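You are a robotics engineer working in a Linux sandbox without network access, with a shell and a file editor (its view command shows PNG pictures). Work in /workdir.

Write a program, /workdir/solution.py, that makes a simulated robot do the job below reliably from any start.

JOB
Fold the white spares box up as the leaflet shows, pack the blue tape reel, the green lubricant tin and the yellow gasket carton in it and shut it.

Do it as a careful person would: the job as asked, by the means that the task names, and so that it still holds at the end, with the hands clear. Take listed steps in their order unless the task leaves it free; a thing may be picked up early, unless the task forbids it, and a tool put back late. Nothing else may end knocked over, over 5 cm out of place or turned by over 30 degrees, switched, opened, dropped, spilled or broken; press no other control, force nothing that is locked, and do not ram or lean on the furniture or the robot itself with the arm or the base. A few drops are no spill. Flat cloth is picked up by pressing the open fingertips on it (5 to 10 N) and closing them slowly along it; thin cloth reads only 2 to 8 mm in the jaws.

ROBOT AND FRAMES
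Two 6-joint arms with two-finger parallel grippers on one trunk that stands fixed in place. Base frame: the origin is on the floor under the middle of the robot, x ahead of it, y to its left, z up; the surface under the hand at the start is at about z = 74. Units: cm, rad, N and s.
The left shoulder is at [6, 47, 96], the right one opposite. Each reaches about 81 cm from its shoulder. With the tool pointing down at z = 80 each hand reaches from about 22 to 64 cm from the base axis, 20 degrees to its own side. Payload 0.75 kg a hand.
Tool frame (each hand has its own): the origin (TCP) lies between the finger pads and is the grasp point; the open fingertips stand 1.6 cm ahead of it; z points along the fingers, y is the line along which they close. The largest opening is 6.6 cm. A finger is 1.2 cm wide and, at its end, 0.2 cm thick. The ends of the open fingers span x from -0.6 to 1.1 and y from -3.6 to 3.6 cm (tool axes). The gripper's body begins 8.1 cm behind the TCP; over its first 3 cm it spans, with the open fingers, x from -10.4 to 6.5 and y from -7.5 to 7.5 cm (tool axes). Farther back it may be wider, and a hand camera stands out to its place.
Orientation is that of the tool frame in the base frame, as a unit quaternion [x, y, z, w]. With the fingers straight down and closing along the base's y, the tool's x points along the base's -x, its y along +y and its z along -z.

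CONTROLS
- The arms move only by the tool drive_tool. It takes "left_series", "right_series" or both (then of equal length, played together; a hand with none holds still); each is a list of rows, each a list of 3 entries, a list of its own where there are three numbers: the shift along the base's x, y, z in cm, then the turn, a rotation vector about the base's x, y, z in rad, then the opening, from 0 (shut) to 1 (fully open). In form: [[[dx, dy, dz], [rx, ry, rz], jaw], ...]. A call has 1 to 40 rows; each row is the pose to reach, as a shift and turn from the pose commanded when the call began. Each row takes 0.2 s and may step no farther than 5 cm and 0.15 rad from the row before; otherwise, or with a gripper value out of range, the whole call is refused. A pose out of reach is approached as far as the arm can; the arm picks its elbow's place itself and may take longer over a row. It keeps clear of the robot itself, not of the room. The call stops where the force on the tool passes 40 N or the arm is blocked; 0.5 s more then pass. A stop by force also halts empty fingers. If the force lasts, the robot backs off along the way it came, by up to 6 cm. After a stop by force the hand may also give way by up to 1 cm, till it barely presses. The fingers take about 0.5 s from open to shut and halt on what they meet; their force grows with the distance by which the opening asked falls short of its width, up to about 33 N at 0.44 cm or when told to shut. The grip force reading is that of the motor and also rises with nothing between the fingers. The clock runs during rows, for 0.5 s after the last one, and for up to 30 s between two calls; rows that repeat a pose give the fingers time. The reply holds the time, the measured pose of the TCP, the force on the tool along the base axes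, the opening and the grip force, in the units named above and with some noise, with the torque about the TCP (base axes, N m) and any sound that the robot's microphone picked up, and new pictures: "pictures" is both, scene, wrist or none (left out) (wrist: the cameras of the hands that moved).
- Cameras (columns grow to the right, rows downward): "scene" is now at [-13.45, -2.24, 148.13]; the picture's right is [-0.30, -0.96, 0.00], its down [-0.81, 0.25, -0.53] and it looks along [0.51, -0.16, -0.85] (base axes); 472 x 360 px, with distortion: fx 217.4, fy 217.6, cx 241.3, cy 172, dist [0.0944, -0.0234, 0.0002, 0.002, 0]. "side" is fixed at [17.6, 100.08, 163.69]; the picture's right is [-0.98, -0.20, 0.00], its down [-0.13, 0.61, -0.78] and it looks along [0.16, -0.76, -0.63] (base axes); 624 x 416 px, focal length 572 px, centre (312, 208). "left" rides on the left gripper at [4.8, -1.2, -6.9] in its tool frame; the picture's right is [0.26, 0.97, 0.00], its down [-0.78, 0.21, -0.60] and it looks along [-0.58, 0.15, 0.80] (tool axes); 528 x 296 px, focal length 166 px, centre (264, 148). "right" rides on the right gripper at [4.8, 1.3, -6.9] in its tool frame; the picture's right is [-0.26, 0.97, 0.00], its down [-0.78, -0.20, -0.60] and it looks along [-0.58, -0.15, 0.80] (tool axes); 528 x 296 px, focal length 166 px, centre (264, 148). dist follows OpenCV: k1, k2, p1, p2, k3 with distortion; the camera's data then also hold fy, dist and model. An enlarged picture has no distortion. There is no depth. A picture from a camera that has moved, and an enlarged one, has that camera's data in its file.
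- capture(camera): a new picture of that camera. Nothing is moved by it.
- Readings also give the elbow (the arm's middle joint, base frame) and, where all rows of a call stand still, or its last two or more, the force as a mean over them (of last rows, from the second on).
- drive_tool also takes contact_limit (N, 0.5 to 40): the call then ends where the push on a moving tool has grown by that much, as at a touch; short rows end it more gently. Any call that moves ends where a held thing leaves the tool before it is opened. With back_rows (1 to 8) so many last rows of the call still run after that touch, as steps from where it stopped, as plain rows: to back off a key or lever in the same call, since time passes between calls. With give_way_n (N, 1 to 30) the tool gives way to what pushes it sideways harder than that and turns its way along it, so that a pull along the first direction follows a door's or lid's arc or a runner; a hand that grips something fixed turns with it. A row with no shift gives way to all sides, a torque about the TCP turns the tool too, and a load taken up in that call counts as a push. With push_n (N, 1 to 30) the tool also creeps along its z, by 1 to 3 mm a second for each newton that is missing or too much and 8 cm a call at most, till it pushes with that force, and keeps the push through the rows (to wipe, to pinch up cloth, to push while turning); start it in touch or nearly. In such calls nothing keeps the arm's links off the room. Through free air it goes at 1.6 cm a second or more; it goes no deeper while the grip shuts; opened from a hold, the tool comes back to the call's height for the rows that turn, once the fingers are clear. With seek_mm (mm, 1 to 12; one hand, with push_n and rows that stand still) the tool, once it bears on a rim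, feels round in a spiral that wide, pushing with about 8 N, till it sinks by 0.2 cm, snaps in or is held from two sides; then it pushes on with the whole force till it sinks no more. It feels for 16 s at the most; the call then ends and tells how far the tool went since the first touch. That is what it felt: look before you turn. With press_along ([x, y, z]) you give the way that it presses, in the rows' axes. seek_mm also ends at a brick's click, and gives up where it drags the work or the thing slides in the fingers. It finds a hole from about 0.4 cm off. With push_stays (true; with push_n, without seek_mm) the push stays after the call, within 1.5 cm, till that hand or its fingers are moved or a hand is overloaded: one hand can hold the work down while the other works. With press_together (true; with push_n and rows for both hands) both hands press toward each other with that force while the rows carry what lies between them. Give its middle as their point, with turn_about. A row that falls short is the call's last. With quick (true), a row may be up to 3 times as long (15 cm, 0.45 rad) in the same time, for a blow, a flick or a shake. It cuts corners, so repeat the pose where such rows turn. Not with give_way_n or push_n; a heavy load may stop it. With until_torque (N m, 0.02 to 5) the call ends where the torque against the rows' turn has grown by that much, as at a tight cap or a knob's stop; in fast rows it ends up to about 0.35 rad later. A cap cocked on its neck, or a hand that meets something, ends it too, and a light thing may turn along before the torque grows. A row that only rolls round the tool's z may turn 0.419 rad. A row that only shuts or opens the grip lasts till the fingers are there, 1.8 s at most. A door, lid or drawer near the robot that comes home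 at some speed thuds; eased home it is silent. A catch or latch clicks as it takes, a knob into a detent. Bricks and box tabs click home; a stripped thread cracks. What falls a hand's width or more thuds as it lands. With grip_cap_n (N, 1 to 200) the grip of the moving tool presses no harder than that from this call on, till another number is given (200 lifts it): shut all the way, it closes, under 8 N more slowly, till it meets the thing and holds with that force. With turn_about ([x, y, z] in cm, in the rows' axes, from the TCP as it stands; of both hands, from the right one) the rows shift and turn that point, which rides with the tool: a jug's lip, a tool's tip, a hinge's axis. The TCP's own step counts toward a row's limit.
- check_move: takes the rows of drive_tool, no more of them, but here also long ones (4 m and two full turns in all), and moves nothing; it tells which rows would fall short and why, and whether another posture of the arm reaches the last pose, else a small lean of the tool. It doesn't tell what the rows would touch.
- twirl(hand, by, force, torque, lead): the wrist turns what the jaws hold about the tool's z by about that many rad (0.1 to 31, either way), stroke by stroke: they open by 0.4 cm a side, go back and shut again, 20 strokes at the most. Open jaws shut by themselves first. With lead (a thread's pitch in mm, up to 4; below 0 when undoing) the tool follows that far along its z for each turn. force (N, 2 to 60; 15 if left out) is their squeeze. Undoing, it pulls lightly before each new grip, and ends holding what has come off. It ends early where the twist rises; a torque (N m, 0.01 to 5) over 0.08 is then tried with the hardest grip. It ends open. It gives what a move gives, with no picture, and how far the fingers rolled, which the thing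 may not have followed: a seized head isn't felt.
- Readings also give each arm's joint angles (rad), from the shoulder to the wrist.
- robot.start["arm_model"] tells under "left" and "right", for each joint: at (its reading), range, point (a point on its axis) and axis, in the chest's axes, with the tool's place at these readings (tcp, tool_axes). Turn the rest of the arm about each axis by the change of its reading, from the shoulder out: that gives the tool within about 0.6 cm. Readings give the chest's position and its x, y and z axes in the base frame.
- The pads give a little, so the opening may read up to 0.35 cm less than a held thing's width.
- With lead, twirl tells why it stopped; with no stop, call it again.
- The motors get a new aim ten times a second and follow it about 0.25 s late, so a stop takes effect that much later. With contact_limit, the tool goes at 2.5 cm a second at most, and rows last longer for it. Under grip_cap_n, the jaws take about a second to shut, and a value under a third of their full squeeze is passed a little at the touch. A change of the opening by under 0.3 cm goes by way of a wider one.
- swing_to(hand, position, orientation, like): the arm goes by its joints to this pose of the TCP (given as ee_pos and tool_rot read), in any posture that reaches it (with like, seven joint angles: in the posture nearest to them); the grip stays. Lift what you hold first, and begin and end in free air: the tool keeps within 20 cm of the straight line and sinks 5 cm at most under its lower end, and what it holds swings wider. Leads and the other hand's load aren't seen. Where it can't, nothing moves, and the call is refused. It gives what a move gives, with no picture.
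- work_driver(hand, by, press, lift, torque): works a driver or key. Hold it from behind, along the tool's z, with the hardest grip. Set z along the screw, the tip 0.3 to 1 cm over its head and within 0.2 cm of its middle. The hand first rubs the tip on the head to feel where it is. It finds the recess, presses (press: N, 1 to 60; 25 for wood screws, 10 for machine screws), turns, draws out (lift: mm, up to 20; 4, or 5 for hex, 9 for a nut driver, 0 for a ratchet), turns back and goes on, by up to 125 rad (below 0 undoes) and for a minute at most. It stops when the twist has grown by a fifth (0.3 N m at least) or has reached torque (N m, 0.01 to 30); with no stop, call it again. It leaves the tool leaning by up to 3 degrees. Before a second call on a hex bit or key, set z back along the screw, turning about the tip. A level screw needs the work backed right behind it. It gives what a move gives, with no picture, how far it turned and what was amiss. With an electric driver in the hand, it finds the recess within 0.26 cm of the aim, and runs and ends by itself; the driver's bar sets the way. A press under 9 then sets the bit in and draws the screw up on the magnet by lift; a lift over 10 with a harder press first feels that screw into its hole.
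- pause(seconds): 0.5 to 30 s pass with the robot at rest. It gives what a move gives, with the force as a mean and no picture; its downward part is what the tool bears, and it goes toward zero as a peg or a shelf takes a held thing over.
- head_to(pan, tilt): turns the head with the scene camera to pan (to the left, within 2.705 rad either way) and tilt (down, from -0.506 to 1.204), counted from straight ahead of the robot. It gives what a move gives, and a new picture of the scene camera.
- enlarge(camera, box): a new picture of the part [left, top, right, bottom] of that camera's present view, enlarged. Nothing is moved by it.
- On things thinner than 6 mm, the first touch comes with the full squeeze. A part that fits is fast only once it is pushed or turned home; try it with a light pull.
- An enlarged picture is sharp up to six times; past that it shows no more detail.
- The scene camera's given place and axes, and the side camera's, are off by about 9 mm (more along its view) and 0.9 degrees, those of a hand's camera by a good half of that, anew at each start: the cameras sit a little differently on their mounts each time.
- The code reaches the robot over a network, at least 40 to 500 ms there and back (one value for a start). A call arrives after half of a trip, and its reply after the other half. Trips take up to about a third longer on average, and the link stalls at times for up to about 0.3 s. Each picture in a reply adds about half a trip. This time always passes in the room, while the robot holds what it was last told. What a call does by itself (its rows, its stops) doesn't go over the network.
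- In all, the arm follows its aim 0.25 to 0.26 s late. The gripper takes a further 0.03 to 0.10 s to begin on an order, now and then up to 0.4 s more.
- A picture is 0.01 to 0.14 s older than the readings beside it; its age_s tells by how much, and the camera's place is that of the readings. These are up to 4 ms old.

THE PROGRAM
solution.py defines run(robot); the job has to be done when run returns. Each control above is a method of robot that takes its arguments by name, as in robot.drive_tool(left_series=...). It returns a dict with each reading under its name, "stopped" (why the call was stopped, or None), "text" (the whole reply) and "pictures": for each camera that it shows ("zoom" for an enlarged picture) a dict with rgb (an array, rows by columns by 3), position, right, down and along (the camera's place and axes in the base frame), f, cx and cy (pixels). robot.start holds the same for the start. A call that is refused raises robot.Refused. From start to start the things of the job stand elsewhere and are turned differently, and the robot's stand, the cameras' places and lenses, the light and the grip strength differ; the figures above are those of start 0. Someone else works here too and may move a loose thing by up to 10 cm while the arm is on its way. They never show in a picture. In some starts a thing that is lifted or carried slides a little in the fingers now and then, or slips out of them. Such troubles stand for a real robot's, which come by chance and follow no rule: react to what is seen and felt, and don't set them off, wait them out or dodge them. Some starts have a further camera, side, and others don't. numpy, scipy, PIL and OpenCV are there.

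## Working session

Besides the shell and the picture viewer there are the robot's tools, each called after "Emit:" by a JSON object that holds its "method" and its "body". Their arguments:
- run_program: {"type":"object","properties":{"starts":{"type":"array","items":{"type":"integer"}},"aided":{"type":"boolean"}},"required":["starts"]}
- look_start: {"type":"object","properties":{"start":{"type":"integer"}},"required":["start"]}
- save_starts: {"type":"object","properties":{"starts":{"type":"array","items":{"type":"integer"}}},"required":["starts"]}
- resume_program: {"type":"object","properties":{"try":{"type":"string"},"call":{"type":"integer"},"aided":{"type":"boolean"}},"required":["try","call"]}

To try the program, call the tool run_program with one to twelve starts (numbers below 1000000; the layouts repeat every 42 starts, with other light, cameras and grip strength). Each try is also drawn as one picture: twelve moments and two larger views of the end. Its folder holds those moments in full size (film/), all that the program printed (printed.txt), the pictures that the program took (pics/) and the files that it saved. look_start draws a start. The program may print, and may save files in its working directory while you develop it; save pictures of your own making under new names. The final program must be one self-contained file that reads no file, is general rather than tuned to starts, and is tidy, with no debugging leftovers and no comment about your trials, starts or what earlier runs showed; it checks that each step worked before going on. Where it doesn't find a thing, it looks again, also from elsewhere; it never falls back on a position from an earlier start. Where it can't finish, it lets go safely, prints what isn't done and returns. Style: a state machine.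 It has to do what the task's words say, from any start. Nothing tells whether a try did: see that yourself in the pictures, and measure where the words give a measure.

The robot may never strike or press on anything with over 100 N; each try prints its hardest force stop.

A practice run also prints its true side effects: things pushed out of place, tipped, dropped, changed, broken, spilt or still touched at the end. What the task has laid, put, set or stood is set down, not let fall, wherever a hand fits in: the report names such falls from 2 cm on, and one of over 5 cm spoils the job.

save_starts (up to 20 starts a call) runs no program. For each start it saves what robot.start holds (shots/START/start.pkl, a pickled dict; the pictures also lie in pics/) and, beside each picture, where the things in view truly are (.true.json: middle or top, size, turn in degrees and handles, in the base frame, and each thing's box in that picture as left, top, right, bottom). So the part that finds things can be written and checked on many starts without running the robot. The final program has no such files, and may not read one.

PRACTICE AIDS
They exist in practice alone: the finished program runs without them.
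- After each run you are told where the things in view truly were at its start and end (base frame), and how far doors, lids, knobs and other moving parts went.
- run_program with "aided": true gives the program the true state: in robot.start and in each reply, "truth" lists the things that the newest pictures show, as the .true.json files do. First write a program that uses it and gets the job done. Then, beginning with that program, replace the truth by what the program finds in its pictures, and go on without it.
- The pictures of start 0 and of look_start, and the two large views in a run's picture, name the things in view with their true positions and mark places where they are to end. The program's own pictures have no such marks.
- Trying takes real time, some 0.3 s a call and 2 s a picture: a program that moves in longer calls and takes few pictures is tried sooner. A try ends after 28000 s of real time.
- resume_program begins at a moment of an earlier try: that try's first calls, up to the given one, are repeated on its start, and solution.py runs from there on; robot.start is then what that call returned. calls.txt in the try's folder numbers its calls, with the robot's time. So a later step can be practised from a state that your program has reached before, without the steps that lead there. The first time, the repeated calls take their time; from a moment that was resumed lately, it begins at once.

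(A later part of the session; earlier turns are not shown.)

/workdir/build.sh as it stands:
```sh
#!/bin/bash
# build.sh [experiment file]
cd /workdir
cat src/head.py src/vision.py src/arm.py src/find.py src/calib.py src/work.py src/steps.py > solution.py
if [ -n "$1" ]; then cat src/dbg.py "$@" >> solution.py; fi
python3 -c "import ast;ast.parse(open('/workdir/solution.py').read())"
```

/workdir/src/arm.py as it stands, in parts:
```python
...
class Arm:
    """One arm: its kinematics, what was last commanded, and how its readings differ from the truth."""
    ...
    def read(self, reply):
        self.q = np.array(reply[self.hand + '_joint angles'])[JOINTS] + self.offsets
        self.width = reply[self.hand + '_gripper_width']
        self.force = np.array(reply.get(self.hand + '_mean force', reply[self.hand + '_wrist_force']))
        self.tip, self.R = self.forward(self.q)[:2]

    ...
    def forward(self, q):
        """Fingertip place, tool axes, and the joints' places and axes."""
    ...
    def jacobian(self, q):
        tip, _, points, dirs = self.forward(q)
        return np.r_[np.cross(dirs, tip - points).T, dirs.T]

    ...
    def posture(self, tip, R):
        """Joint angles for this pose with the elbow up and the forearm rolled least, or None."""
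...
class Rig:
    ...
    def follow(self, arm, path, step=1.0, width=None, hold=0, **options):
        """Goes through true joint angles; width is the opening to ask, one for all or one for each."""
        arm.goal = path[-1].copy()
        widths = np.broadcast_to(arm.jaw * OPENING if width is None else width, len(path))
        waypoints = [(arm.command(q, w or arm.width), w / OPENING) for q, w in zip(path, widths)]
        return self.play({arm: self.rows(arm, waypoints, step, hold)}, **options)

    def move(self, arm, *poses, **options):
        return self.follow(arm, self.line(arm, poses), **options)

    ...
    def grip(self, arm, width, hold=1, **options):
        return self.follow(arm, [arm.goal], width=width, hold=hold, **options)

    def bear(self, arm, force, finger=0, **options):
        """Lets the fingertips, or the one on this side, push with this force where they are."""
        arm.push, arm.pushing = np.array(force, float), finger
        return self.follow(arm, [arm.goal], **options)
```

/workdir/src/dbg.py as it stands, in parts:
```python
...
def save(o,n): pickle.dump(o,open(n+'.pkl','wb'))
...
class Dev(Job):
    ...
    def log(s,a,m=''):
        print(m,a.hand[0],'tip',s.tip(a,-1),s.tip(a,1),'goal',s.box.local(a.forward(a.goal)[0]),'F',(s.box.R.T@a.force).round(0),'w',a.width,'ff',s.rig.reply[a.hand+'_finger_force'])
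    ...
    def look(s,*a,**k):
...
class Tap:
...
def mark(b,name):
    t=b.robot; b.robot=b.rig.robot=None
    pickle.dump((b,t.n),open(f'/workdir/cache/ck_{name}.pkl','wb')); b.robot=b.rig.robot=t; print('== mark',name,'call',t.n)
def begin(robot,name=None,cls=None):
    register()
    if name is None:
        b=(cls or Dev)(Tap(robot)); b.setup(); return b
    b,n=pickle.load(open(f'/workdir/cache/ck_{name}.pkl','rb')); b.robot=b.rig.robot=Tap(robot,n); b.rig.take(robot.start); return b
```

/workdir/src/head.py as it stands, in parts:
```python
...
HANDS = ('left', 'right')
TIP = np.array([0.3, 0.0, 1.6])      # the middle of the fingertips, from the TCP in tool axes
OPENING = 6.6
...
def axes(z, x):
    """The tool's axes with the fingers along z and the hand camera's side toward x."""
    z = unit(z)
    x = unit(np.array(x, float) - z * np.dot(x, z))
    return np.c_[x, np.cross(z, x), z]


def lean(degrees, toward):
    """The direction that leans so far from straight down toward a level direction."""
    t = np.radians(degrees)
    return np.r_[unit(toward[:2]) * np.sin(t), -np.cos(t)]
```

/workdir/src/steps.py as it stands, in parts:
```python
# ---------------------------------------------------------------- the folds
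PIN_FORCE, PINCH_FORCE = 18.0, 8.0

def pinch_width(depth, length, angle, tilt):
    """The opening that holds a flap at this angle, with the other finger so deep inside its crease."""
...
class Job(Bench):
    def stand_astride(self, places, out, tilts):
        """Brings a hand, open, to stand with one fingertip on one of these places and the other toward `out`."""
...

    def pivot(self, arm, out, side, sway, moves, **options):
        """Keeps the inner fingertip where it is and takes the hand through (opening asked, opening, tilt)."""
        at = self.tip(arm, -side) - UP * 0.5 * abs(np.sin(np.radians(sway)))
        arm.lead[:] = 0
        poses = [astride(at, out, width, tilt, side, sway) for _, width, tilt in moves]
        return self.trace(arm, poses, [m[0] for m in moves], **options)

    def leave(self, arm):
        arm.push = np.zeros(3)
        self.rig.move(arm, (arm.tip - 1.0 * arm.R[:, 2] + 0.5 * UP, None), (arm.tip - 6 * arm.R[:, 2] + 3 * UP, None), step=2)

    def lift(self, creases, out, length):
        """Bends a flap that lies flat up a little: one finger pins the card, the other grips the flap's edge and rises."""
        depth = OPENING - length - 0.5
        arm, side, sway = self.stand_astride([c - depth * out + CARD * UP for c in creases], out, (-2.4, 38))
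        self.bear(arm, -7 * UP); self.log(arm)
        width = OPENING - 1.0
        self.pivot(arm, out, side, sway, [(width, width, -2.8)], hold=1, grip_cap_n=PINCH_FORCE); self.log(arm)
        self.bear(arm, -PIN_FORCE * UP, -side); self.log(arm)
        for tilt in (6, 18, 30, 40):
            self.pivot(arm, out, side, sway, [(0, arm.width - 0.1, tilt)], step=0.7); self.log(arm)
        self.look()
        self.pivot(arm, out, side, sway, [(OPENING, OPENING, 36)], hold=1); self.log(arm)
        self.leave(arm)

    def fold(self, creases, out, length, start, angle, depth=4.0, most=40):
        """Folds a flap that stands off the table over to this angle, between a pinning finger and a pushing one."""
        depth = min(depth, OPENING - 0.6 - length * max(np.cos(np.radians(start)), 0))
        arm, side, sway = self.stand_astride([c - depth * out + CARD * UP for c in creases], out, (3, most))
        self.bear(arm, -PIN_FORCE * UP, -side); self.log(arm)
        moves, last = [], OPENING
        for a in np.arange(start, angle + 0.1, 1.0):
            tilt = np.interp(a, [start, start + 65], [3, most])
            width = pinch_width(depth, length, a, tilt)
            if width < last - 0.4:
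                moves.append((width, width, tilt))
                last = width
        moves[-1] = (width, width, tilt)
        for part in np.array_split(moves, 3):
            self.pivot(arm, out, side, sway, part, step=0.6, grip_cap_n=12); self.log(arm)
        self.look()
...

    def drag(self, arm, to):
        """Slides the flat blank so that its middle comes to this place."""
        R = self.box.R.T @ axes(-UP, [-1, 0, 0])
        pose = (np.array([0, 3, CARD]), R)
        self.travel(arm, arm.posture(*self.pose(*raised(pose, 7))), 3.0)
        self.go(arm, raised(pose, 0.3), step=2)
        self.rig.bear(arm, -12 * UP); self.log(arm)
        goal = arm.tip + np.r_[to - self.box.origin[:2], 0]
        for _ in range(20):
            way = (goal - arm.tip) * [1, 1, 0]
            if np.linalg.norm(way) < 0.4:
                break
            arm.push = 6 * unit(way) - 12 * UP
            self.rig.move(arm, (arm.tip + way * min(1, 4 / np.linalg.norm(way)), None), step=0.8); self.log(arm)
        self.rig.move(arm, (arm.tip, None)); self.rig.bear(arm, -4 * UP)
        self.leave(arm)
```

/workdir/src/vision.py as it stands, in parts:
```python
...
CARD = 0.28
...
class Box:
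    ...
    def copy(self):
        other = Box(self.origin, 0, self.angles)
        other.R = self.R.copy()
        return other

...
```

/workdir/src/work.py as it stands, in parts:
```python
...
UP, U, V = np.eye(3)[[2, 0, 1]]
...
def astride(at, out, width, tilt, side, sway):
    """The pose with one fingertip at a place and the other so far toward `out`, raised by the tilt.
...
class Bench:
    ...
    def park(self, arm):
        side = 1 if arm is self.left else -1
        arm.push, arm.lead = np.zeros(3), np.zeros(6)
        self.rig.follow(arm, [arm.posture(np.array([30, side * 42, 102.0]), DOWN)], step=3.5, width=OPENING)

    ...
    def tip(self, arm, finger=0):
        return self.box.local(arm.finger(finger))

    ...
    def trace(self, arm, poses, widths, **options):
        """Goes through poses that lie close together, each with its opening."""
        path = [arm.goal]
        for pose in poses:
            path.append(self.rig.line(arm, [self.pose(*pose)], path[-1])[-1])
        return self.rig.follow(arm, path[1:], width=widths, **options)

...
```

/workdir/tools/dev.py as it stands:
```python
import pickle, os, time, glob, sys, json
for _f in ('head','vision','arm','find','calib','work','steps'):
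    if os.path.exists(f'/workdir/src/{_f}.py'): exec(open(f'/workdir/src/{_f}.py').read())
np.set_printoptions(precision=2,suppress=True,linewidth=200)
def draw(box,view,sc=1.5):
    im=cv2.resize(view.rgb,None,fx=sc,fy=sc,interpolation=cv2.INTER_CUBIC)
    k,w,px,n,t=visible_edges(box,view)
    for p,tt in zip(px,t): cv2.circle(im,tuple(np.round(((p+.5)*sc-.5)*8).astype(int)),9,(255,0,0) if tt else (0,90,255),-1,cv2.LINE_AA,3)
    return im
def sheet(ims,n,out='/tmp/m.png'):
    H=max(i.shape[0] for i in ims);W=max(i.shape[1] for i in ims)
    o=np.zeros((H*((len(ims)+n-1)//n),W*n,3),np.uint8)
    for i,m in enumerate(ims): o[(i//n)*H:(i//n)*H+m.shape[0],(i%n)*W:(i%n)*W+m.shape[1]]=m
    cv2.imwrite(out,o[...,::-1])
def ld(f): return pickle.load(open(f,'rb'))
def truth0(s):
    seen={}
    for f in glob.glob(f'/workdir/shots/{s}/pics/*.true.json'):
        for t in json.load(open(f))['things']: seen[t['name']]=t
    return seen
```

```bash
cd /workdir; python3 - <<'E'
s=open('src/steps.py').read()
a=s.index("    def pivot("); b=s.index("    def drag(")
new='''    def pivot(self, arm, out, side, sway, moves, **options):
        """Keeps the inner fingertip where it is and takes the hand through (opening asked, opening, tilt)."""
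        at = self.tip(arm, -side) - UP * 0.5 * abs(np.sin(np.radians(sway)))
        arm.lead[:] = 0
        poses = [astride(at, out, width, tilt, side, sway) for _, width, tilt in moves]
        return self.trace(arm, poses, [m[0] for m in moves], **options)

    def leave(self, arm):
        arm.push = np.zeros(3)
        self.rig.move(arm, (arm.tip - 1.0 * arm.R[:, 2] + 0.5 * UP, None), (arm.tip - 6 * arm.R[:, 2] + 3 * UP, None), step=2)

    def lift(self, creases, out, length):
        """Bends a flap that lies flat up a little: one finger pins the card, the other grips the flap's edge and rises."""
        depth = OPENING - length - 0.5
        tilt = -3.5
        arm, side, sway = self.stand_astride([c - depth * out + CARD * UP for c in creases], out, (tilt, 38))
        self.bear(arm, -PIN_FORCE * UP); self.log(arm)
        for _ in range(4):
            drop = (self.tip(arm, -side) - self.tip(arm, side))[2]
            if 0.26 < drop < 0.36:
                break
            tilt += np.clip((drop - 0.31) * 14, -2.5, 2.5)
            self.pivot(arm, out, side, sway, [(OPENING, OPENING, tilt)]); self.log(arm, 'level')
        self.rig.grip(arm, 0, grip_cap_n=PINCH_FORCE); self.log(arm, 'shut')
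        arm.pushing = -side
        for tilt in (3, 10, 18, 28, 38):
            self.pivot(arm, out, side, sway, [(0, arm.width - 0.03, tilt)], step=0.6); self.log(arm)
            if arm.width < length - 0.5:
                break
        held = arm.width > length - 0.5
        self.look()
        self.release(arm, out, side, sway, tilt)
        return held

    def release(self, arm, out, side, sway, tilt):
        self.bear(arm, -6 * UP, -side)
        self.pivot(arm, out, side, sway, [(w, w, tilt) for w in np.linspace(arm.width, OPENING, 4)[1:]], step=0.8); self.log(arm, 'open')
        self.leave(arm)

    def fold(self, creases, out, length, start, angle, depth=4.0, most=40):
        """Folds a flap that stands off the table over to this angle, between a pinning finger and a pushing one."""
        depth = min(depth, OPENING - 0.6 - length * max(np.cos(np.radians(start)), 0))
        arm, side, sway = self.stand_astride([c - depth * out + CARD * UP for c in creases], out, (1, most))
        self.bear(arm, -PIN_FORCE * UP, -side); self.log(arm)
        moves, last = [], OPENING
        for a in np.arange(start, angle + 0.1, 1.0):
            tilt = np.interp(a, [start, start + 55], [1, most])
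            width = pinch_width(depth, length, a, tilt)
            if width < last - 0.4:
                moves.append((width, width, tilt))
                last = width
        moves[-1] = (width, width, tilt)
        for part in np.array_split(moves, 5):
            self.pivot(arm, out, side, sway, part, step=0.6, grip_cap_n=12); self.log(arm, part[-1]); self.look()
        self.release(arm, out, side, sway, most)

'''
s=s[:a]+new+s[b:]
s=s.replace("PIN_FORCE, PINCH_FORCE = 18.0, 8.0","PIN_FORCE, PINCH_FORCE = 17.0, 9.0")
open('src/steps.py','w').write(s)
E
cat > /tmp/e.py <<'E'
def run(robot):
    b=begin(robot,'a'); rig=b.rig; L,Rr=b.left,b.right; robot=b.robot
    for s,n in((-1,'sideL'),(1,'sideR')):
        C=[np.array([s*9.15,v,0]) for v in (0,3,-3)]
        for _ in range(2):
            ok=b.lift(C,s*U,4.37); b.look()
            if ok: break
        if ok: b.fold(C,s*U,4.37,b.box.angles[n],138); b.look(); mark(b,n)
E
./build.sh /tmp/e.py
```

```text
(no output)
```

Emit:
{"method": "resume_program", "body": {"try": "025_start10", "call": 10, "aided": true}}

```text
start 10: the program crashed; ended at 43 s after 18 calls; force stops 0; side effects: none; picture: runs/026_start10/film.png
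truly, at the start (base frame, cm): white spares box middle [44.9, 10.3, 74.1], turned 3.0 degrees; blue tape reel middle [32.3, -7.4, 74.8], turned -166.0 degrees; white spares box inside top [44.9, 10.5, 74.3], turned 3.0 degrees; green lubricant tin middle [44.9, -12.2, 74.9], turned -114.0 degrees; yellow gasket carton middle [62.5, -13.3, 74.9], turned -23.0 degrees; black diffuser middle [36.1, -29.2, 75.2], turned -90.0 degrees; black diffuser middle [27.3, -29.2, 75.2], turned -90.0 degrees; white spares box left back ear middle [33.2, 17.8, 74.1], turned to 0.0 degrees (shut 90.0, open 0.0); white spares box left front ear middle [34.0, 1.5, 74.1], turned to -0.0 degrees (shut 90.0, open 0.0); white spares box left side middle [33.6, 9.8, 74.1], turned to 0.0 degrees (shut 90.0, open 0.0); white spares box inner wall middle [45.5, -2.7, 74.1], turned to 0.0 degrees (shut 90.0, open 0.0); white spares box left lid wing middle [33.9, 25.7, 74.1], turned to 0.0 degrees (shut 90.0, open 0.0); black diffuser middle [44.9, -29.2, 75.2], turned -90.0 degrees; white spares box wall top middle [45.4, -0.2, 74.1], turned to -0.0 degrees (shut 90.0, open 0.0); white spares box back wall middle [44.5, 18.4, 74.1], turned to -0.0 degrees (shut 90.0, open 0.0); white spares box front wall middle [45.3, 2.2, 74.1], turned to -0.0 degrees (shut 90.0, open 0.0)
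truly, at the end (base frame, cm): white spares box middle [37.0, 14.7, 74.2], turned -4.0 degrees; blue tape reel middle [32.3, -7.4, 74.8], turned -166.0 degrees; white spares box inside top [37.0, 14.9, 74.3], turned -4.0 degrees; green lubricant tin middle [44.9, -12.2, 74.9], turned -114.0 degrees; yellow gasket carton middle [62.5, -13.3, 74.9], turned -23.0 degrees; white spares box left side middle [25.7, 15.4, 74.2], turned to 0.2 degrees (shut 90.0, open 0.0); white spares box left back ear middle [26.3, 23.4, 74.2], turned to 0.4 degrees (shut 90.0, open 0.0); white spares box left front ear middle [25.2, 7.2, 74.2], turned to -0.0 degrees (shut 90.0, open 0.0); white spares box back wall middle [37.6, 22.7, 74.2], turned to 0.0 degrees (shut 90.0, open 0.0); white spares box front wall middle [36.5, 6.6, 74.2], turned to 0.1 degrees (shut 90.0, open 0.0); white spares box wall top middle [36.3, 4.1, 74.2], turned to 0.0 degrees (shut 90.0, open 0.0); white spares box left lid wing middle [27.8, 31.2, 74.2], turned to 0.0 degrees (shut 90.0, open 0.0); white spares box inner wall middle [36.1, 1.7, 74.2], turned to 0.0 degrees (shut 90.0, open 0.0); white spares box lid middle [38.1, 30.3, 74.2], turned to -0.0 degrees (shut 90.0, open 0.0); white spares box right side middle [48.3, 13.9, 74.2], turned to 0.4 degrees (shut 90.0, open 0.0); white spares box right back ear middle [48.8, 21.9, 74.2], turned to 0.4 degrees (shut 90.0, open 0.0)
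truly, parts that move: white spares box left back ear turns from 90 (shut) to 0 (open) degrees: 0 at the start, 0 to 0.4 on the way, 0.4 at the end; white spares box left front ear turns from 90 (shut) to 0 (open) degrees: -0 at the start, -0 to -0 on the way, -0 at the end; white spares box left side turns from 90 (shut) to 0 (open) degrees: 0 at the start, 0 to 10.4 on the way, 0.2 at the end; white spares box inner wall turns from 90 (shut) to 0 (open) degrees: 0 at the start, 0 to 0 on the way, 0 at the end; white spares box left lid wing turns from 90 (shut) to 0 (open) degrees: 0 at the start, 0 to 0 on the way, 0 at the end; white spares box wall top turns from 90 (shut) to 0 (open) degrees: -0 at the start, -0 to -0 on the way, 0 at the end; white spares box back wall turns from 90 (shut) to 0 (open) degrees: -0 at the start, -0 to 0.1 on the way, 0 at the end; white spares box front wall turns from 90 (shut) to 0 (open) degrees: -0 at the start, -0 to 0.3 on the way, 0.1 at the end
   choose left (0, -1, 0) 0.66 [ 1.    0.39  1.85 -0.07  0.86 -0.51]
 l tip [-14.13   0.17  -0.03] [-7.58  0.19  0.29] goal [-10.72   0.01   0.08] F [ 1.  3. 17.] w 6.56 ff 0.0
shut l tip [-13.87   0.19  -0.05] [-7.95  0.2   0.23] goal [-10.72   0.01   0.08] F [-0.  3. 17.] w 5.92 ff 8.5
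 l tip [-14.12   0.4    0.72] [-8.26  0.42  0.24] goal [-10.89   0.2    0.39] F [ 1. -2. 13.] w 5.88 ff 7.9
 l tip [-13.41   0.83   1.17] [-8.84  0.82  0.29] goal [-11.14   0.42   0.75] F [ 2. -1. 11.] w 4.65 ff 1.0
 l tip [-12.1    1.58   0.95] [-9.91  1.56  0.23] goal [-11.04   0.82   1.01] F [-1. -1.  9.] w 2.31 ff 0.1
   see ([38.0, 14.4, 74.1], -1.0, 0) {}
open l tip [-14.96   0.88   2.47] [-8.72  0.91  0.34] goal [-12.22   0.29   1.53] F [ 5. -3.  2.] w 6.59 ff 0.1
   see ([37.0, 14.7, 74.2], -4.0, 0) {}
   choose left (1, -1, 20) 152.1 [ 0.84  0.13  2.33  0.5   0.44 -1.25]
Traceback (most recent call last):
  File "solution.py", line 1000, in run
    ok=b.lift(C,s*U,4.37); b.look()
  File "solution.py", line 871, in lift
    arm, side, sway = self.stand_astride([c - depth * out + CARD * UP for c in creases], out, (tilt, 38))
                      ~~~~~~~~~~~~~~~~~~^^^^^^^^^^^^^^^^^^^^^^^^^^^^^^^^^^^^^^^^^^^^^^^^^^^^^^^^^^^^^^^^^
  File "solution.py", line 846, in stand_astride
    arm, q, (k, side, sway) = self.choose(options)
                              ~~~~~~~~~~~^^^^^^^^^
  File "solution.py", line 799, in choose
    raise Failed('no hand reaches the work')
sol.Failed: no hand reaches the work
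```

```bash
cd /workdir; cat > tools/p.sh <<'E'
#!/bin/bash
d=${RUN:-$(ls -d /workdir/runs/* | sort -V | tail -1)}
sed -n "${1:-1},${2:-999}p" $d/printed.txt | sed 's/  */ /g; s/\[ /[/g; s/ \]/]/g' | cut -c1-${3:-170}
E
chmod +x tools/p.sh; tools/p.sh
```

```text
 choose left (0, -1, 0) 0.66 [1. 0.39 1.85 -0.07 0.86 -0.51]
 l tip [-14.13 0.17 -0.03] [-7.58 0.19 0.29] goal [-10.72 0.01 0.08] F [1. 3. 17.] w 6.56 ff 0.0
shut l tip [-13.87 0.19 -0.05] [-7.95 0.2 0.23] goal [-10.72 0.01 0.08] F [-0. 3. 17.] w 5.92 ff 8.5
 l tip [-14.12 0.4 0.72] [-8.26 0.42 0.24] goal [-10.89 0.2 0.39] F [1. -2. 13.] w 5.88 ff 7.9
 l tip [-13.41 0.83 1.17] [-8.84 0.82 0.29] goal [-11.14 0.42 0.75] F [2. -1. 11.] w 4.65 ff 1.0
 l tip [-12.1 1.58 0.95] [-9.91 1.56 0.23] goal [-11.04 0.82 1.01] F [-1. -1. 9.] w 2.31 ff 0.1
 see ([38.0, 14.4, 74.1], -1.0, 0) {}
open l tip [-14.96 0.88 2.47] [-8.72 0.91 0.34] goal [-12.22 0.29 1.53] F [5. -3. 2.] w 6.59 ff 0.1
 see ([37.0, 14.7, 74.2], -4.0, 0) {}
 choose left (1, -1, 20) 152.1 [0.84 0.13 2.33 0.5 0.44 -1.25]
Traceback (most recent call last):
 File "solution.py", line 1000, in run
 ok=b.lift(C,s*U,4.37); b.look()
 File "solution.py", line 871, in lift
 arm, side, sway = self.stand_astride([c - depth * out + CARD * UP for c in creases], out, (tilt, 38))
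 ~~~~~~~~~~~~~~~~~~^^^^^^^^^^^^^^^^^^^^^^^^^^^^^^^^^^^^^^^^^^^^^^^^^^^^^^^^^^^^^^^^^
 File "solution.py", line 846, in stand_astride
 arm, q, (k, side, sway) = self.choose(options)
 ~~~~~~~~~~~^^^^^^^^^
 File "solution.py", line 799, in choose
 raise Failed('no hand reaches the work')
sol.Failed: no hand reaches the work
```

```bash
cd /workdir; cat > /tmp/f.py <<'E'
def run(robot):
    b=Dev(Tap(robot)); rig=b.rig; rng=np.random.default_rng(0); D=[]
    for arm in (b.left,b.right): b.park(arm)
    for arm in (b.left,b.right):
        s=1 if arm is b.left else -1
        for k in range(9):
            q=None
            while q is None or q[2]<.6 or abs(q[3])>1 or q[4]<.3:
                a,c=rng.uniform(0,6.28,2)
                q=arm.posture(np.array([rng.uniform(32,50),s*rng.uniform(0,30),rng.uniform(88,95)]),axes(lean(rng.uniform(0,35),[np.cos(a),np.sin(a)]),[-1,rng.uniform(-2,2),0]))
            for j in range(4):
                q0=arm.q.copy()
                if j: q=q+rng.choice([-1,1],6)*rng.uniform(.3,1,6)*[.06,.03,.03,.15,.08,.15]
                rig.follow(arm,[q],step=3 if j==0 else 1)
                r=rig.reply
                D.append((arm.hand,j,q0,arm.sent.copy(),arm.q.copy(),np.array(r[arm.hand+'_wrist_force']),np.array(r[arm.hand+'_ft_torque']),arm.jacobian(arm.q),arm.forward(arm.q),r[arm.hand+'_ee_pos']))
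        b.park(arm)
    save(D,'D')
E
./build.sh /tmp/f.py
```

```text
(no output)
```

Emit:
{"method": "run_program", "body": {"starts": [10,31]}}

```text
start 10: the program ran to its end; ended at 137 s after 76 calls; force stops 0; side effects: none; picture: runs/027_start10/film.png
truly, at the start (base frame, cm): white spares box middle [44.9, 10.3, 74.1], turned 3.0 degrees; blue tape reel middle [32.3, -7.4, 74.8], turned -166.0 degrees; white spares box inside top [44.9, 10.5, 74.3], turned 3.0 degrees; green lubricant tin middle [44.9, -12.2, 74.9], turned -114.0 degrees; yellow gasket carton middle [62.5, -13.3, 74.9], turned -23.0 degrees; black diffuser middle [36.1, -29.2, 75.2], turned -90.0 degrees; black diffuser middle [27.3, -29.2, 75.2], turned -90.0 degrees; white spares box left back ear middle [33.2, 17.8, 74.1], turned to 0.0 degrees (shut 90.0, open 0.0); white spares box left front ear middle [34.0, 1.5, 74.1], turned to -0.0 degrees (shut 90.0, open 0.0); white spares box left side middle [33.6, 9.8, 74.1], turned to 0.0 degrees (shut 90.0, open 0.0); white spares box inner wall middle [45.5, -2.7, 74.1], turned to 0.0 degrees (shut 90.0, open 0.0); white spares box left lid wing middle [33.9, 25.7, 74.1], turned to 0.0 degrees (shut 90.0, open 0.0); black diffuser middle [44.9, -29.2, 75.2], turned -90.0 degrees; white spares box wall top middle [45.4, -0.2, 74.1], turned to -0.0 degrees (shut 90.0, open 0.0); white spares box back wall middle [44.5, 18.4, 74.1], turned to -0.0 degrees (shut 90.0, open 0.0); white spares box front wall middle [45.3, 2.2, 74.1], turned to -0.0 degrees (shut 90.0, open 0.0)
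truly, at the end (base frame, cm): white spares box middle [44.9, 10.3, 74.1], turned 3.0 degrees; blue tape reel middle [32.3, -7.4, 74.8], turned -166.0 degrees; white spares box inside top [44.9, 10.5, 74.3], turned 3.0 degrees; green lubricant tin middle [44.9, -12.2, 74.9], turned -114.0 degrees; yellow gasket carton middle [62.5, -13.3, 74.9], turned -23.0 degrees; clamp bridge middle [30.8, 40.0, 74.7], turned 0.0 degrees; clamp bridge middle [25.3, 40.0, 74.7], turned 0.0 degrees; black thumb knob middle [37.8, 43.2, 74.9], turned -90.0 degrees; cream impeller middle [27.3, -38.0, 75.0], turned -90.0 degrees; black thumb knob middle [37.8, 36.8, 74.9], turned -90.0 degrees; cream impeller middle [36.1, -38.0, 75.0], turned -73.0 degrees; black diffuser middle [27.3, -29.2, 75.2], turned -90.0 degrees; blue valve cap middle [45.0, 43.2, 75.7], turned -90.0 degrees; black diffuser middle [36.1, -29.2, 75.2], turned -90.0 degrees; blue valve cap middle [45.0, 36.8, 75.7], turned -90.0 degrees; cream impeller middle [44.9, -38.0, 75.0], turned -56.0 degrees
truly, parts that move: white spares box left back ear turns from 90 (shut) to 0 (open) degrees: 0 at the start, 0 to 0 on the way, 0 at the end; white spares box left front ear turns from 90 (shut) to 0 (open) degrees: -0 at the start, -0 to -0 on the way, -0 at the end; white spares box left side turns from 90 (shut) to 0 (open) degrees: 0 at the start, 0 to 0 on the way, 0 at the end; white spares box inner wall turns from 90 (shut) to 0 (open) degrees: 0 at the start, 0 to 0 on the way, 0 at the end; white spares box left lid wing turns from 90 (shut) to 0 (open) degrees: 0 at the start, 0 to 0 on the way, 0 at the end; white spares box wall top turns from 90 (shut) to 0 (open) degrees: -0 at the start, -0 to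 -0 on the way, -0 at the end; white spares box back wall turns from 90 (shut) to 0 (open) degrees: -0 at the start, -0 to -0 on the way, -0 at the end; white spares box front wall turns from 90 (shut) to 0 (open) degrees: -0 at the start, -0 to -0 on the way, -0 at the end

start 31: the program ran to its end; ended at 146 s after 76 calls; force stops 0; side effects: none; picture: runs/027_start31/film.png
truly, at the start (base frame, cm): white spares box middle [33.6, -0.5, 74.1], turned -74.0 degrees; blue tape reel middle [49.9, -18.2, 74.8], turned -95.0 degrees; white spares box inside top [33.7, -0.5, 74.3], turned -74.0 degrees; green lubricant tin middle [34.8, -20.5, 74.9], turned -124.0 degrees; yellow gasket carton middle [58.3, -18.8, 74.9], turned 120.0 degrees; black diffuser middle [36.1, -34.2, 75.2], turned -90.0 degrees; black diffuser middle [27.3, -34.2, 75.2], turned -90.0 degrees; black diffuser middle [44.9, -34.2, 75.2], turned -90.0 degrees; white spares box back wall middle [41.3, 1.8, 74.1], turned to -0.0 degrees (shut 90.0, open 0.0); white spares box left side middle [30.4, 10.3, 74.1], turned to 0.0 degrees (shut 90.0, open 0.0); white spares box left back ear middle [38.1, 12.6, 74.1], turned to 0.0 degrees (shut 90.0, open 0.0); cream impeller middle [36.1, -43.0, 75.0], turned -73.0 degrees; white spares box front wall middle [25.8, -2.8, 74.1], turned to -0.0 degrees (shut 90.0, open 0.0); white spares box left front ear middle [22.4, 8.0, 74.1], turned to -0.0 degrees (shut 90.0, open 0.0); white spares box wall top middle [23.4, -3.5, 74.1], turned to -0.0 degrees (shut 90.0, open 0.0); cream impeller middle [27.3, -43.0, 75.0], turned -90.0 degrees
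truly, at the end (base frame, cm): white spares box middle [33.6, -0.5, 74.1], turned -74.0 degrees; blue tape reel middle [49.9, -18.2, 74.8], turned -95.0 degrees; white spares box inside top [33.7, -0.5, 74.3], turned -74.0 degrees; green lubricant tin middle [34.8, -20.5, 74.9], turned -124.0 degrees; yellow gasket carton middle [58.3, -18.8, 74.9], turned 120.0 degrees; black diffuser middle [27.3, -34.2, 75.2], turned -90.0 degrees; cream impeller middle [27.3, -43.0, 75.0], turned -90.0 degrees; black diffuser middle [36.1, -34.2, 75.2], turned -90.0 degrees; cream impeller middle [36.1, -43.0, 75.0], turned -73.0 degrees; clamp bridge middle [30.8, 35.0, 74.7], turned 0.0 degrees; black thumb knob middle [37.8, 38.2, 74.9], turned -90.0 degrees; clamp bridge middle [25.3, 35.0, 74.7], turned 0.0 degrees; black thumb knob middle [37.8, 31.8, 74.9], turned -90.0 degrees; blue valve cap middle [45.0, 38.2, 75.7], turned -90.0 degrees; black diffuser middle [44.9, -34.2, 75.2], turned -90.0 degrees; cream impeller middle [44.9, -43.0, 75.0], turned -56.0 degrees
truly, parts that move: white spares box back wall turns from 90 (shut) to 0 (open) degrees: -0 at the start, -0 to -0 on the way, -0 at the end; white spares box left side turns from 90 (shut) to 0 (open) degrees: 0 at the start, 0 to 0 on the way, 0 at the end; white spares box left back ear turns from 90 (shut) to 0 (open) degrees: 0 at the start, 0 to 0 on the way, 0 at the end; white spares box front wall turns from 90 (shut) to 0 (open) degrees: -0 at the start, -0 to -0 on the way, -0 at the end; white spares box left front ear turns from 90 (shut) to 0 (open) degrees: -0 at the start, -0 to -0 on the way, -0 at the end; white spares box wall top turns from 90 (shut) to 0 (open) degrees: -0 at the start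, -0 to -0 on the way, -0 at the end; white spares box right front ear turns from 90 (shut) to 0 (open) degrees: -0 at the start, -0 to -0 on the way, -0 at the end; white spares box right side turns from 90 (shut) to 0 (open) degrees: 0 at the start, 0 to 0 on the way, 0 at the end
```

```bash
cd /workdir; cat > /tmp/a.py <<'E'
exec(open('/workdir/tools/dev.py').read())
import matplotlib
E
python3 -c "import matplotlib" ; cat > /tmp/a.py <<'E'
exec(open('/workdir/tools/dev.py').read())
np.set_printoptions(precision=1)
for st in (10,31):
    D=ld(f'runs/027_start{st}/D.pkl')
    for h in HANDS:
        d=[x for x in D if x[0]==h]
        e=np.array([x[3]-x[4] for x in d]); dq=np.array([x[4]-x[2] for x in d]); sg=np.sign(dq)
        tau=np.array([x[7].T@np.r_[x[5],x[6]*100+np.cross(np.array(x[9])-x[8][0],x[5])] for x in d])
        # gravity lever: horizontal distance of hand
        print(st,h)
        for j in range(6):
            g=np.array([np.cross(x[8][0]-14*x[8][1][:,2]-x[8][2][j],[0,0,1])@x[8][3][j] for x in d])
            ok=np.abs(dq[:,j])>0.004
            A=np.c_[sg[:,j],np.ones(len(d)),g,sg[:,j]*np.abs(g)][ok]
            out=''
            for cols in ([0,1],[0,1,2],[0,1,2,3]):
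                c=np.linalg.lstsq(A[:,cols],e[ok,j],rcond=None)[0]; out+=f' | {np.round(c*1000,2).tolist()} rms {1000*np.std(e[ok,j]-A[:,cols]@c):.2f}'
            k=np.polyfit(e[:,j],tau[:,j],1)
            print(j,ok.sum(),out,' k',(k/100).round(1), round(np.std(tau[:,j]-np.polyval(k,e[:,j]))/100,2))
E
python3 /tmp/a.py
```

```text
10 left
0 36  | [3.05, 3.09] rms 5.08 | [3.05, 3.09, 0.0] rms 5.08 | [3.05, 3.09, 0.0, 0.0] rms 5.08  k [-18.2   0.1] 0.39
1 22  | [12.6, 0.42] rms 9.10 | [13.99, 49.03, 1.13] rms 4.78 | [-0.58, 52.47, 1.22, 0.34] rms 4.21  k [-22.3   0.2] 0.58
2 28  | [7.79, -8.07] rms 6.38 | [8.01, -32.63, -0.89] rms 6.18 | [3.75, -34.72, -0.97, 0.16] rms 6.18  k [-102.2   -0.8] 0.92
3 36  | [8.73, -7.4] rms 14.80 | [6.12, -12.23, 3.16] rms 14.09 | [12.62, -12.12, 5.21, -4.78] rms 12.99  k [-0.6 -0. ] 0.16
4 36  | [3.04, -1.83] rms 7.87 | [1.92, -1.8, 1.68] rms 7.05 | [3.08, -1.8, 1.84, -0.71] rms 7.00  k [29.2 -0.1] 0.88
5 36  | [8.63, 0.8] rms 16.92 | [6.64, 5.54, -91.23] rms 15.50 | [9.83, 5.61, -91.82, -41.64] rms 15.35  k [-1.1 -0. ] 0.06
10 right
0 36  | [4.45, -0.86] rms 8.31 | [4.45, -0.86, 0.0] rms 8.31 | [4.45, -0.86, 0.0, 0.0] rms 8.31  k [-10.5   0.1] 0.32
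1 24  | [8.0, 2.08] rms 6.84 | [9.4, 26.11, 0.6] rms 4.99 | [7.61, 26.22, 0.61, 0.05] rms 4.97  k [-31.1   0.2] 0.58
2 32  | [5.65, -3.69] rms 6.63 | [4.91, 54.49, 1.97] rms 6.05 | [-11.39, 59.6, 2.14, 0.55] rms 6.01  k [-92.1  -0.2] 1.05
3 36  | [1.67, -1.55] rms 25.74 | [2.29, -0.57, -2.87] rms 25.47 | [-4.81, -1.16, -4.02, 6.18] rms 25.21  k [ 0.1 -0. ] 0.14
4 36  | [5.4, -7.95] rms 11.22 | [5.2, -7.06, 0.55] rms 11.21 | [7.56, -7.2, 0.74, -1.44] rms 11.13  k [-9.1  0.1] 0.79
5 36  | [6.57, 1.52] rms 26.03 | [6.68, 19.79, -336.27] rms 18.98 | [5.48, 20.04, -340.81, 19.64] rms 18.96  k [-0.4 -0. ] 0.06
31 left
0 36  | [4.62, 4.91] rms 5.31 | [4.62, 4.91, 0.0] rms 5.31 | [4.62, 4.91, 0.0, 0.0] rms 5.31  k [-13.3   0.2] 0.33
1 21  | [15.05, 4.46] rms 9.94 | [16.01, 56.84, 1.23] rms 5.30 | [-8.91, 61.71, 1.36, 0.59] rms 3.56  k [-16.5   0.2] 0.56
2 31  | [6.48, -3.28] rms 7.99 | [6.98, -45.84, -1.54] rms 7.47 | [36.44, -29.19, -0.92, -1.07] rms 7.29  k [-81.4  -0.3] 0.93
3 36  | [9.68, -9.89] rms 16.77 | [6.42, -15.99, 3.96] rms 15.78 | [13.48, -15.9, 6.15, -5.14] rms 14.64  k [-1.7 -0. ] 0.18
4 36  | [1.86, -8.99] rms 10.06 | [0.72, -8.94, 1.7] rms 9.42 | [2.64, -8.93, 1.96, -1.18] rms 9.31  k [21.8  0. ] 0.82
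5 36  | [7.69, 2.56] rms 20.31 | [5.26, 8.39, -109.17] rms 18.58 | [8.66, 8.43, -109.38, -43.64] rms 18.43  k [-0.6 -0. ] 0.05
31 right
0 36  | [5.37, -2.66] rms 6.80 | [5.37, -2.66, 0.0] rms 6.80 | [5.37, -2.66, 0.0, 0.0] rms 6.80  k [-15.5  -0.1] 0.32
1 25  | [8.91, -8.17] rms 5.44 | [10.03, 10.83, 0.47] rms 3.92 | [8.6, 10.91, 0.47, 0.04] rms 3.91  k [-35.7  -0. ] 0.67
2 31  | [4.85, -1.2] rms 7.09 | [4.17, 41.86, 1.47] rms 6.82 | [-30.71, 48.35, 1.68, 1.19] rms 6.65  k [-110.1    0.2] 1.03
3 36  | [1.63, 6.68] rms 22.22 | [2.11, 7.33, -2.23] rms 22.03 | [-0.94, 7.06, -2.76, 2.73] rms 21.97  k [-0.1 -0. ] 0.14
4 36  | [4.66, -5.35] rms 7.45 | [4.72, -5.62, -0.16] rms 7.45 | [9.69, -5.79, 0.32, -3.07] rms 6.88  k [-30.2   0. ] 0.77
5 36  | [6.4, -4.25] rms 22.35 | [6.53, 11.54, -308.81] rms 15.65 | [7.28, 11.39, -305.91, -12.81] rms 15.64  k [-1.1 -0. ] 0.06Traceback (most recent call last):
  File "<string>", line 1, in <module>
    import matplotlib
ModuleNotFoundError: No module named 'matplotlib'
```

```bash
cd /workdir; cat > /tmp/a.py <<'E'
exec(open('/workdir/tools/dev.py').read())
np.set_printoptions(precision=1)
for st in (10,31):
    D=ld(f'runs/027_start{st}/D.pkl'); S=ld(f'shots/{st}/start.pkl')
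    for h in HANDS:
        arm=Arm(S,h)
        d=[x for x in D if x[0]==h]
        print(st,h,'fk err',np.std([x[8][0]-x[8][1]@TIP-x[9] for x in d],0)*10,np.mean([x[8][0]-x[8][1]@TIP-x[9] for x in d],0)*10)
        A=[];y=[]
        for x in d:
            e=x[3]-x[4]; dq=x[4]-x[2]; sg=np.clip(dq/0.004,-1,1); J=x[7].copy(); 
            tcp=x[8][0]-x[8][1]@TIP; J[:3]=np.cross(x[8][3],tcp-x[8][2]).T
            g=np.array([np.cross(x[8][0]-14*x[8][1][:,2]-x[8][2][j],[0,0,1])@x[8][3][j] for j in range(6)])
            Ji=np.linalg.inv(J)
            A.append(np.c_[np.diag(sg),np.diag(g)[:,1:5],np.eye(6)[:,1:3],Ji]); y.append(e)
        A=np.array(A);y=np.array(y); w=np.array([1,1,1,.5,.7,.5])
        c=np.linalg.lstsq((A*w[None,:,None]).reshape(-1,A.shape[2]),(y*w).ravel(),rcond=None)[0]
        r=y-A@c
        print('  fr',c[:6]*1000,'g',c[6:10]*1000,'c',c[10:12]*1000,'off',c[12:15]*10,c[15:]*1000,'rms',r.std(0)*1000)
        if st==10 and h=='left':
            for x,rr,yy in list(zip(d,r,y))[:16]: print(x[1],(x[4]-x[2])*1000,yy*1000,rr*1000,x[5])
E
python3 /tmp/a.py
```

```text
10 left fk err [0.3 0.3 0.3] [-0.  -0.3  0. ]
  fr [ 3.6 12.9  7.6  7.   3.9  8.5] g [ 1.2 -1.4  1.6  1.4] c [ 45.8 -45.3] off [ 0.5 -0.7 -3. ] [ 6.7 -4.6 -7.2] rms [ 5.1  6.7  5.3 13.5  6.3 15.5]
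0 [ 634.  950. -827.  562. -145.   68.] [  4.8   7.7 -21.2  -5.6   0.8   3.5] [ -1.4   2.8  -0.3 -10.8   1.5  -3.2] [-5.7  5.5 -1.2]
1 [51.  5. 19. 46. 52. 67.] [  6.   11.7 -13.2  -3.   13.6  -0.1] [-0.1  5.7 -5.6 -8.6  5.2 -7.5] [-0.6  2.7  1. ]
2 [-30.  12.  -1. 117. -52. -98.] [  0.3   9.3 -23.8  -4.6   5.4 -11.7] [  1.6   3.9  -6.4 -10.9   4.3  -2.8] [-3.7  4.3  0.7]
3 [ 42.   0. -20.  82.  21. 110.] [  5.1 -13.4 -27.2  -0.8  16.   -1. ] [-0.5 -6.  -3.5 -7.8  6.1 -9.7] [ 1.4 -1.5 -2.9]
0 [-438. -272.  302. -679.  148. -194.] [  6.  -14.7   9.5 -13.7  -5.8   2.7] [ 4.7  0.4  7.6 -0.1 -4.1 12.6] [ 6.  -3.7  0.2]
1 [ -33.  -30.   18.  108.   25. -124.] [  4.5 -12.3   5.3 -11.3  -2.1  -5.7] [  3.2   1.7   3.9 -13.   -1.    5. ] [ 5.7 -3.3  0.3]
2 [-20.   0.   0. -86.  69.  53.] [  4.1   3.7  -6.8 -17.5  -2.5  10.5] [ 2.5  4.7 -1.  -4.2 -1.2  3.5] [-2.7  0.2 -1.1]
3 [  13.    0.    0. -115.   44. -131.] [ 12.9 -17.5   8.4 -18.1 -11.4  -2.4] [  3.9 -16.6  13.7  -3.4  -9.6   6.5] [ 3.3 -1.1 -1.1]
0 [ 134.  384. -410. -209.  258.  672.] [  4.4  17.8 -22.5  -9.8  14.1   6.1] [-3.7 14.3 -6.3  7.1 12.1 -2.6] [-6.9  4.1  0. ]
1 [-51.   4.  12.  87. -48. 124.] [-2.4 -4.9 -9.6  0.4  8.5  9.6] [-3.4 -8.3 -8.   2.5 14.2  1.4] [ 6.9 -3.4  0.2]
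2 [-57.  -2. -25. 143.  83.  52.] [ -2.6 -14.3  -8.9  -0.2   3.7   4.2] [-3.7  1.4  9.   0.6  0.6 -2.8] [ 0.5  0.  -1.5]
3 [-23.   4. -24. 126.  46.  71.] [ -3.8  11.1 -12.6   5.1   8.5   2.6] [-4.9  7.3  6.6  5.   4.4 -3.5] [-7.7  3.6 -0.6]
0 [  210.  -611.  1007.   349. -1388.   362.] [ -4.7  -3.4   6.   46.8  -5.  -44.1] [-11.3   0.7   5.9  41.5   7.9 -47.6] [ 3.4 -2.3 -1.8]
1 [ 47.  -2.  -5. 111.  66. -51.] [ -3.5   7.9 -13.9  34.7   5.  -45. ] [-10.    5.2   2.3  28.8   8.  -31.8] [-2.1  1.6 -1.4]
2 [ -28.   17.   10.  -54.   35. -152.] [-11.6  20.2  -3.1  16.5   7.5 -31.3] [-11.4  -2.5  -0.8  25.6  10.9 -19.3] [-0.1 -1.5  2. ]
3 [ -44.   -1.  -14. -103.   47.  -84.] [-10.2   0.6 -15.1  15.6   0.7 -35.6] [-10.4  -5.9   1.9  25.6   5.1 -24.5] [-1.1 -1.5 -2.9]
10 right fk err [0.2 0.3 0.3] [-0.1 -0.2 -0.2]
  fr [4.8 8.1 4.2 1.6 3.6 3.5] g [0.3 1.2 0.9 6.5] c [-14.   19.1] off [ -4.2  -3.9 -15.6] [-30.3  32.2  -2.2] rms [ 8.1  6.9  6.8 22.3  9.2 22.4]
31 left fk err [0.3 0.3 0.3] [ 0.2 -0.   0. ]
  fr [ 5.3 14.   6.5  7.2  2.8  7.3] g [ 1.2 -2.1  1.7  1.6] c [ 46.  -68.2] off [-0.6 -0.3 -6.8] [11.8 -2.4 -7.9] rms [ 5.4  7.2  6.3 14.3  8.6 16.8]
31 right fk err [0.3 0.3 0.3] [ 0.1 -0.   0. ]
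  fr [5.6 7.4 4.3 1.2 3.5 4.8] g [0.3 0.7 2.3 6.4] c [-9.8 -2.4] off [ -6.9  -5.5 -13.5] [-27.7  34.6   2.3] rms [ 7.1  7.5  7.9 19.2  8.6 19.6]
```

```bash
cd /workdir; sed -i 's/Ji=np.linalg.inv(J)/Ji=np.linalg.inv(J); Ji[:,3:]=Ji[:,3:]@x[8][1]/' /tmp/a.py; python3 /tmp/a.py; python3 - <<'E'
import pickle
for st in (10,31):
    S=pickle.load(open(f'/workdir/shots/{st}/start.pkl','rb')); print([S[k] for k in('left_tool_rot','right_tool_rot','left_ee_pos','right_ee_pos')])
E
```

```text
10 left fk err [0.3 0.3 0.3] [-0.  -0.3  0. ]
  fr [ 4.2 11.2  7.7  4.5  3.   6.5] g [0.8 0.1 0.4 1. ] c [17.  -7.2] off [-1.   0.1 -8.6] [-16.3  14.9   1.1] rms [1.6 6.6 3.7 3.6 2.6 4. ]
0 [ 634.  950. -827.  562. -145.   68.] [  4.8   7.7 -21.2  -5.6   0.8   3.5] [-3.8  3.9  3.1 -1.2 -2.8 -1.6] [-5.7  5.5 -1.2]
1 [51.  5. 19. 46. 52. 67.] [  6.   11.7 -13.2  -3.   13.6  -0.1] [-2.2  6.1 -3.1 -0.3  2.5 -3.4] [-0.6  2.7  1. ]
2 [-30.  12.  -1. 117. -52. -98.] [  0.3   9.3 -23.8  -4.6   5.4 -11.7] [ 0.6  4.9 -3.4 -0.5 -0.  -2.3] [-3.7  4.3  0.7]
3 [ 42.   0. -20.  82.  21. 110.] [  5.1 -13.4 -27.2  -0.8  16.   -1. ] [-2.2 -7.1 -0.4  1.   2.3 -2.4] [ 1.4 -1.5 -2.9]
0 [-438. -272.  302. -679.  148. -194.] [  6.  -14.7   9.5 -13.7  -5.8   2.7] [ 3.3 -0.5  5.4  2.8 -4.7  6.1] [ 6.  -3.7  0.2]
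1 [ -33.  -30.   18.  108.   25. -124.] [  4.5 -12.3   5.3 -11.3  -2.1  -5.7] [ 1.1  2.9 -0.3 -2.4  1.  -0.3] [ 5.7 -3.3  0.3]
2 [-20.   0.   0. -86.  69.  53.] [  4.1   3.7  -6.8 -17.5  -2.5  10.5] [ 0.8  6.8 -5.9 -0.3  0.6  2.4] [-2.7  0.2 -1.1]
3 [  13.    0.    0. -115.   44. -131.] [ 12.9 -17.5   8.4 -18.1 -11.4  -2.4] [  0.2 -13.2   6.1   0.9  -5.1  -0.4] [ 3.3 -1.1 -1.1]
0 [ 134.  384. -410. -209.  258.  672.] [  4.4  17.8 -22.5  -9.8  14.1   6.1] [-1.9  9.5 -5.  -2.3  5.8 -3.3] [-6.9  4.1  0. ]
1 [-51.   4.  12.  87. -48. 124.] [-2.4 -4.9 -9.6  0.4  8.5  9.6] [  0.5 -13.9  -5.3  -3.1   5.1   2. ] [ 6.9 -3.4  0.2]
2 [-57.  -2. -25. 143.  83.  52.] [ -2.6 -14.3  -8.9  -0.2   3.7   4.2] [ 0.5 -5.6  8.3 -4.3 -4.6 -0.6] [ 0.5  0.  -1.5]
3 [-23.   4. -24. 126.  46.  71.] [ -3.8  11.1 -12.6   5.1   8.5   2.6] [-0.6  3.8  3.1  0.4  0.8  0.4] [-7.7  3.6 -0.6]
0 [  210.  -611.  1007.   349. -1388.   362.] [ -4.7  -3.4   6.   46.8  -5.  -44.1] [-1.   0.2  4.6  3.6 -2.1 -4.2] [ 3.4 -2.3 -1.8]
1 [ 47.  -2.  -5. 111.  66. -51.] [ -3.5   7.9 -13.9  34.7   5.  -45. ] [ 0.   5.  -0.4 -5.6 -0.4  6.2] [-2.1  1.6 -1.4]
2 [ -28.   17.   10.  -54.   35. -152.] [-11.6  20.2  -3.1  16.5   7.5 -31.3] [-1.4 -1.4 -2.  -4.6  1.7  9.3] [-0.1 -1.5  2. ]
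3 [ -44.   -1.  -14. -103.   47.  -84.] [-10.2   0.6 -15.1  15.6   0.7 -35.6] [-1.7 -7.3  2.7  2.5 -4.  -4.2] [-1.1 -1.5 -2.9]
10 right fk err [0.2 0.3 0.3] [-0.1 -0.2 -0.2]
  fr [ 5.4 10.2  6.3  3.9  2.5  6.7] g [ 0.6 -0.5  1.1  0.9] c [  5.9 -23.2] off [-0.8 -0.9 -9.2] [18.1 15.7  0.4] rms [1.7 6.5 4.1 4.3 2.6 4.2]
31 left fk err [0.3 0.3 0.3] [ 0.2 -0.   0. ]
  fr [ 5.9 12.1  6.4  4.5  2.   5.3] g [0.8 0.  0.5 0.8] c [ 16.7 -10. ] off [ -1.5   0.2 -11.5] [-19.9  15.1   0.4] rms [1.6 7.1 4.1 2.9 3.4 3.1]
31 right fk err [0.3 0.3 0.3] [ 0.1 -0.   0. ]
  fr [6.  9.8 7.6 3.4 2.1 6.7] g [ 0.5 -0.3  1.6  0.8] c [  7.  -19.8] off [-2.  -1.5 -6.2] [ 9.3 18.   0.4] rms [1.6 6.7 4.9 3.1 3.4 4.3]
[[0.002, 1.0, 0.009, -0.007], [-0.003, 1.0, -0.008, -0.007], [32.12, 14.78, 103.12], [32.56, -13.54, 99.67]]
[[0.002, 1.0, 0.01, -0.007], [-0.001, 1.0, -0.005, -0.008], [34.96, 5.08, 100.08], [35.35, -31.07, 99.8]]
```

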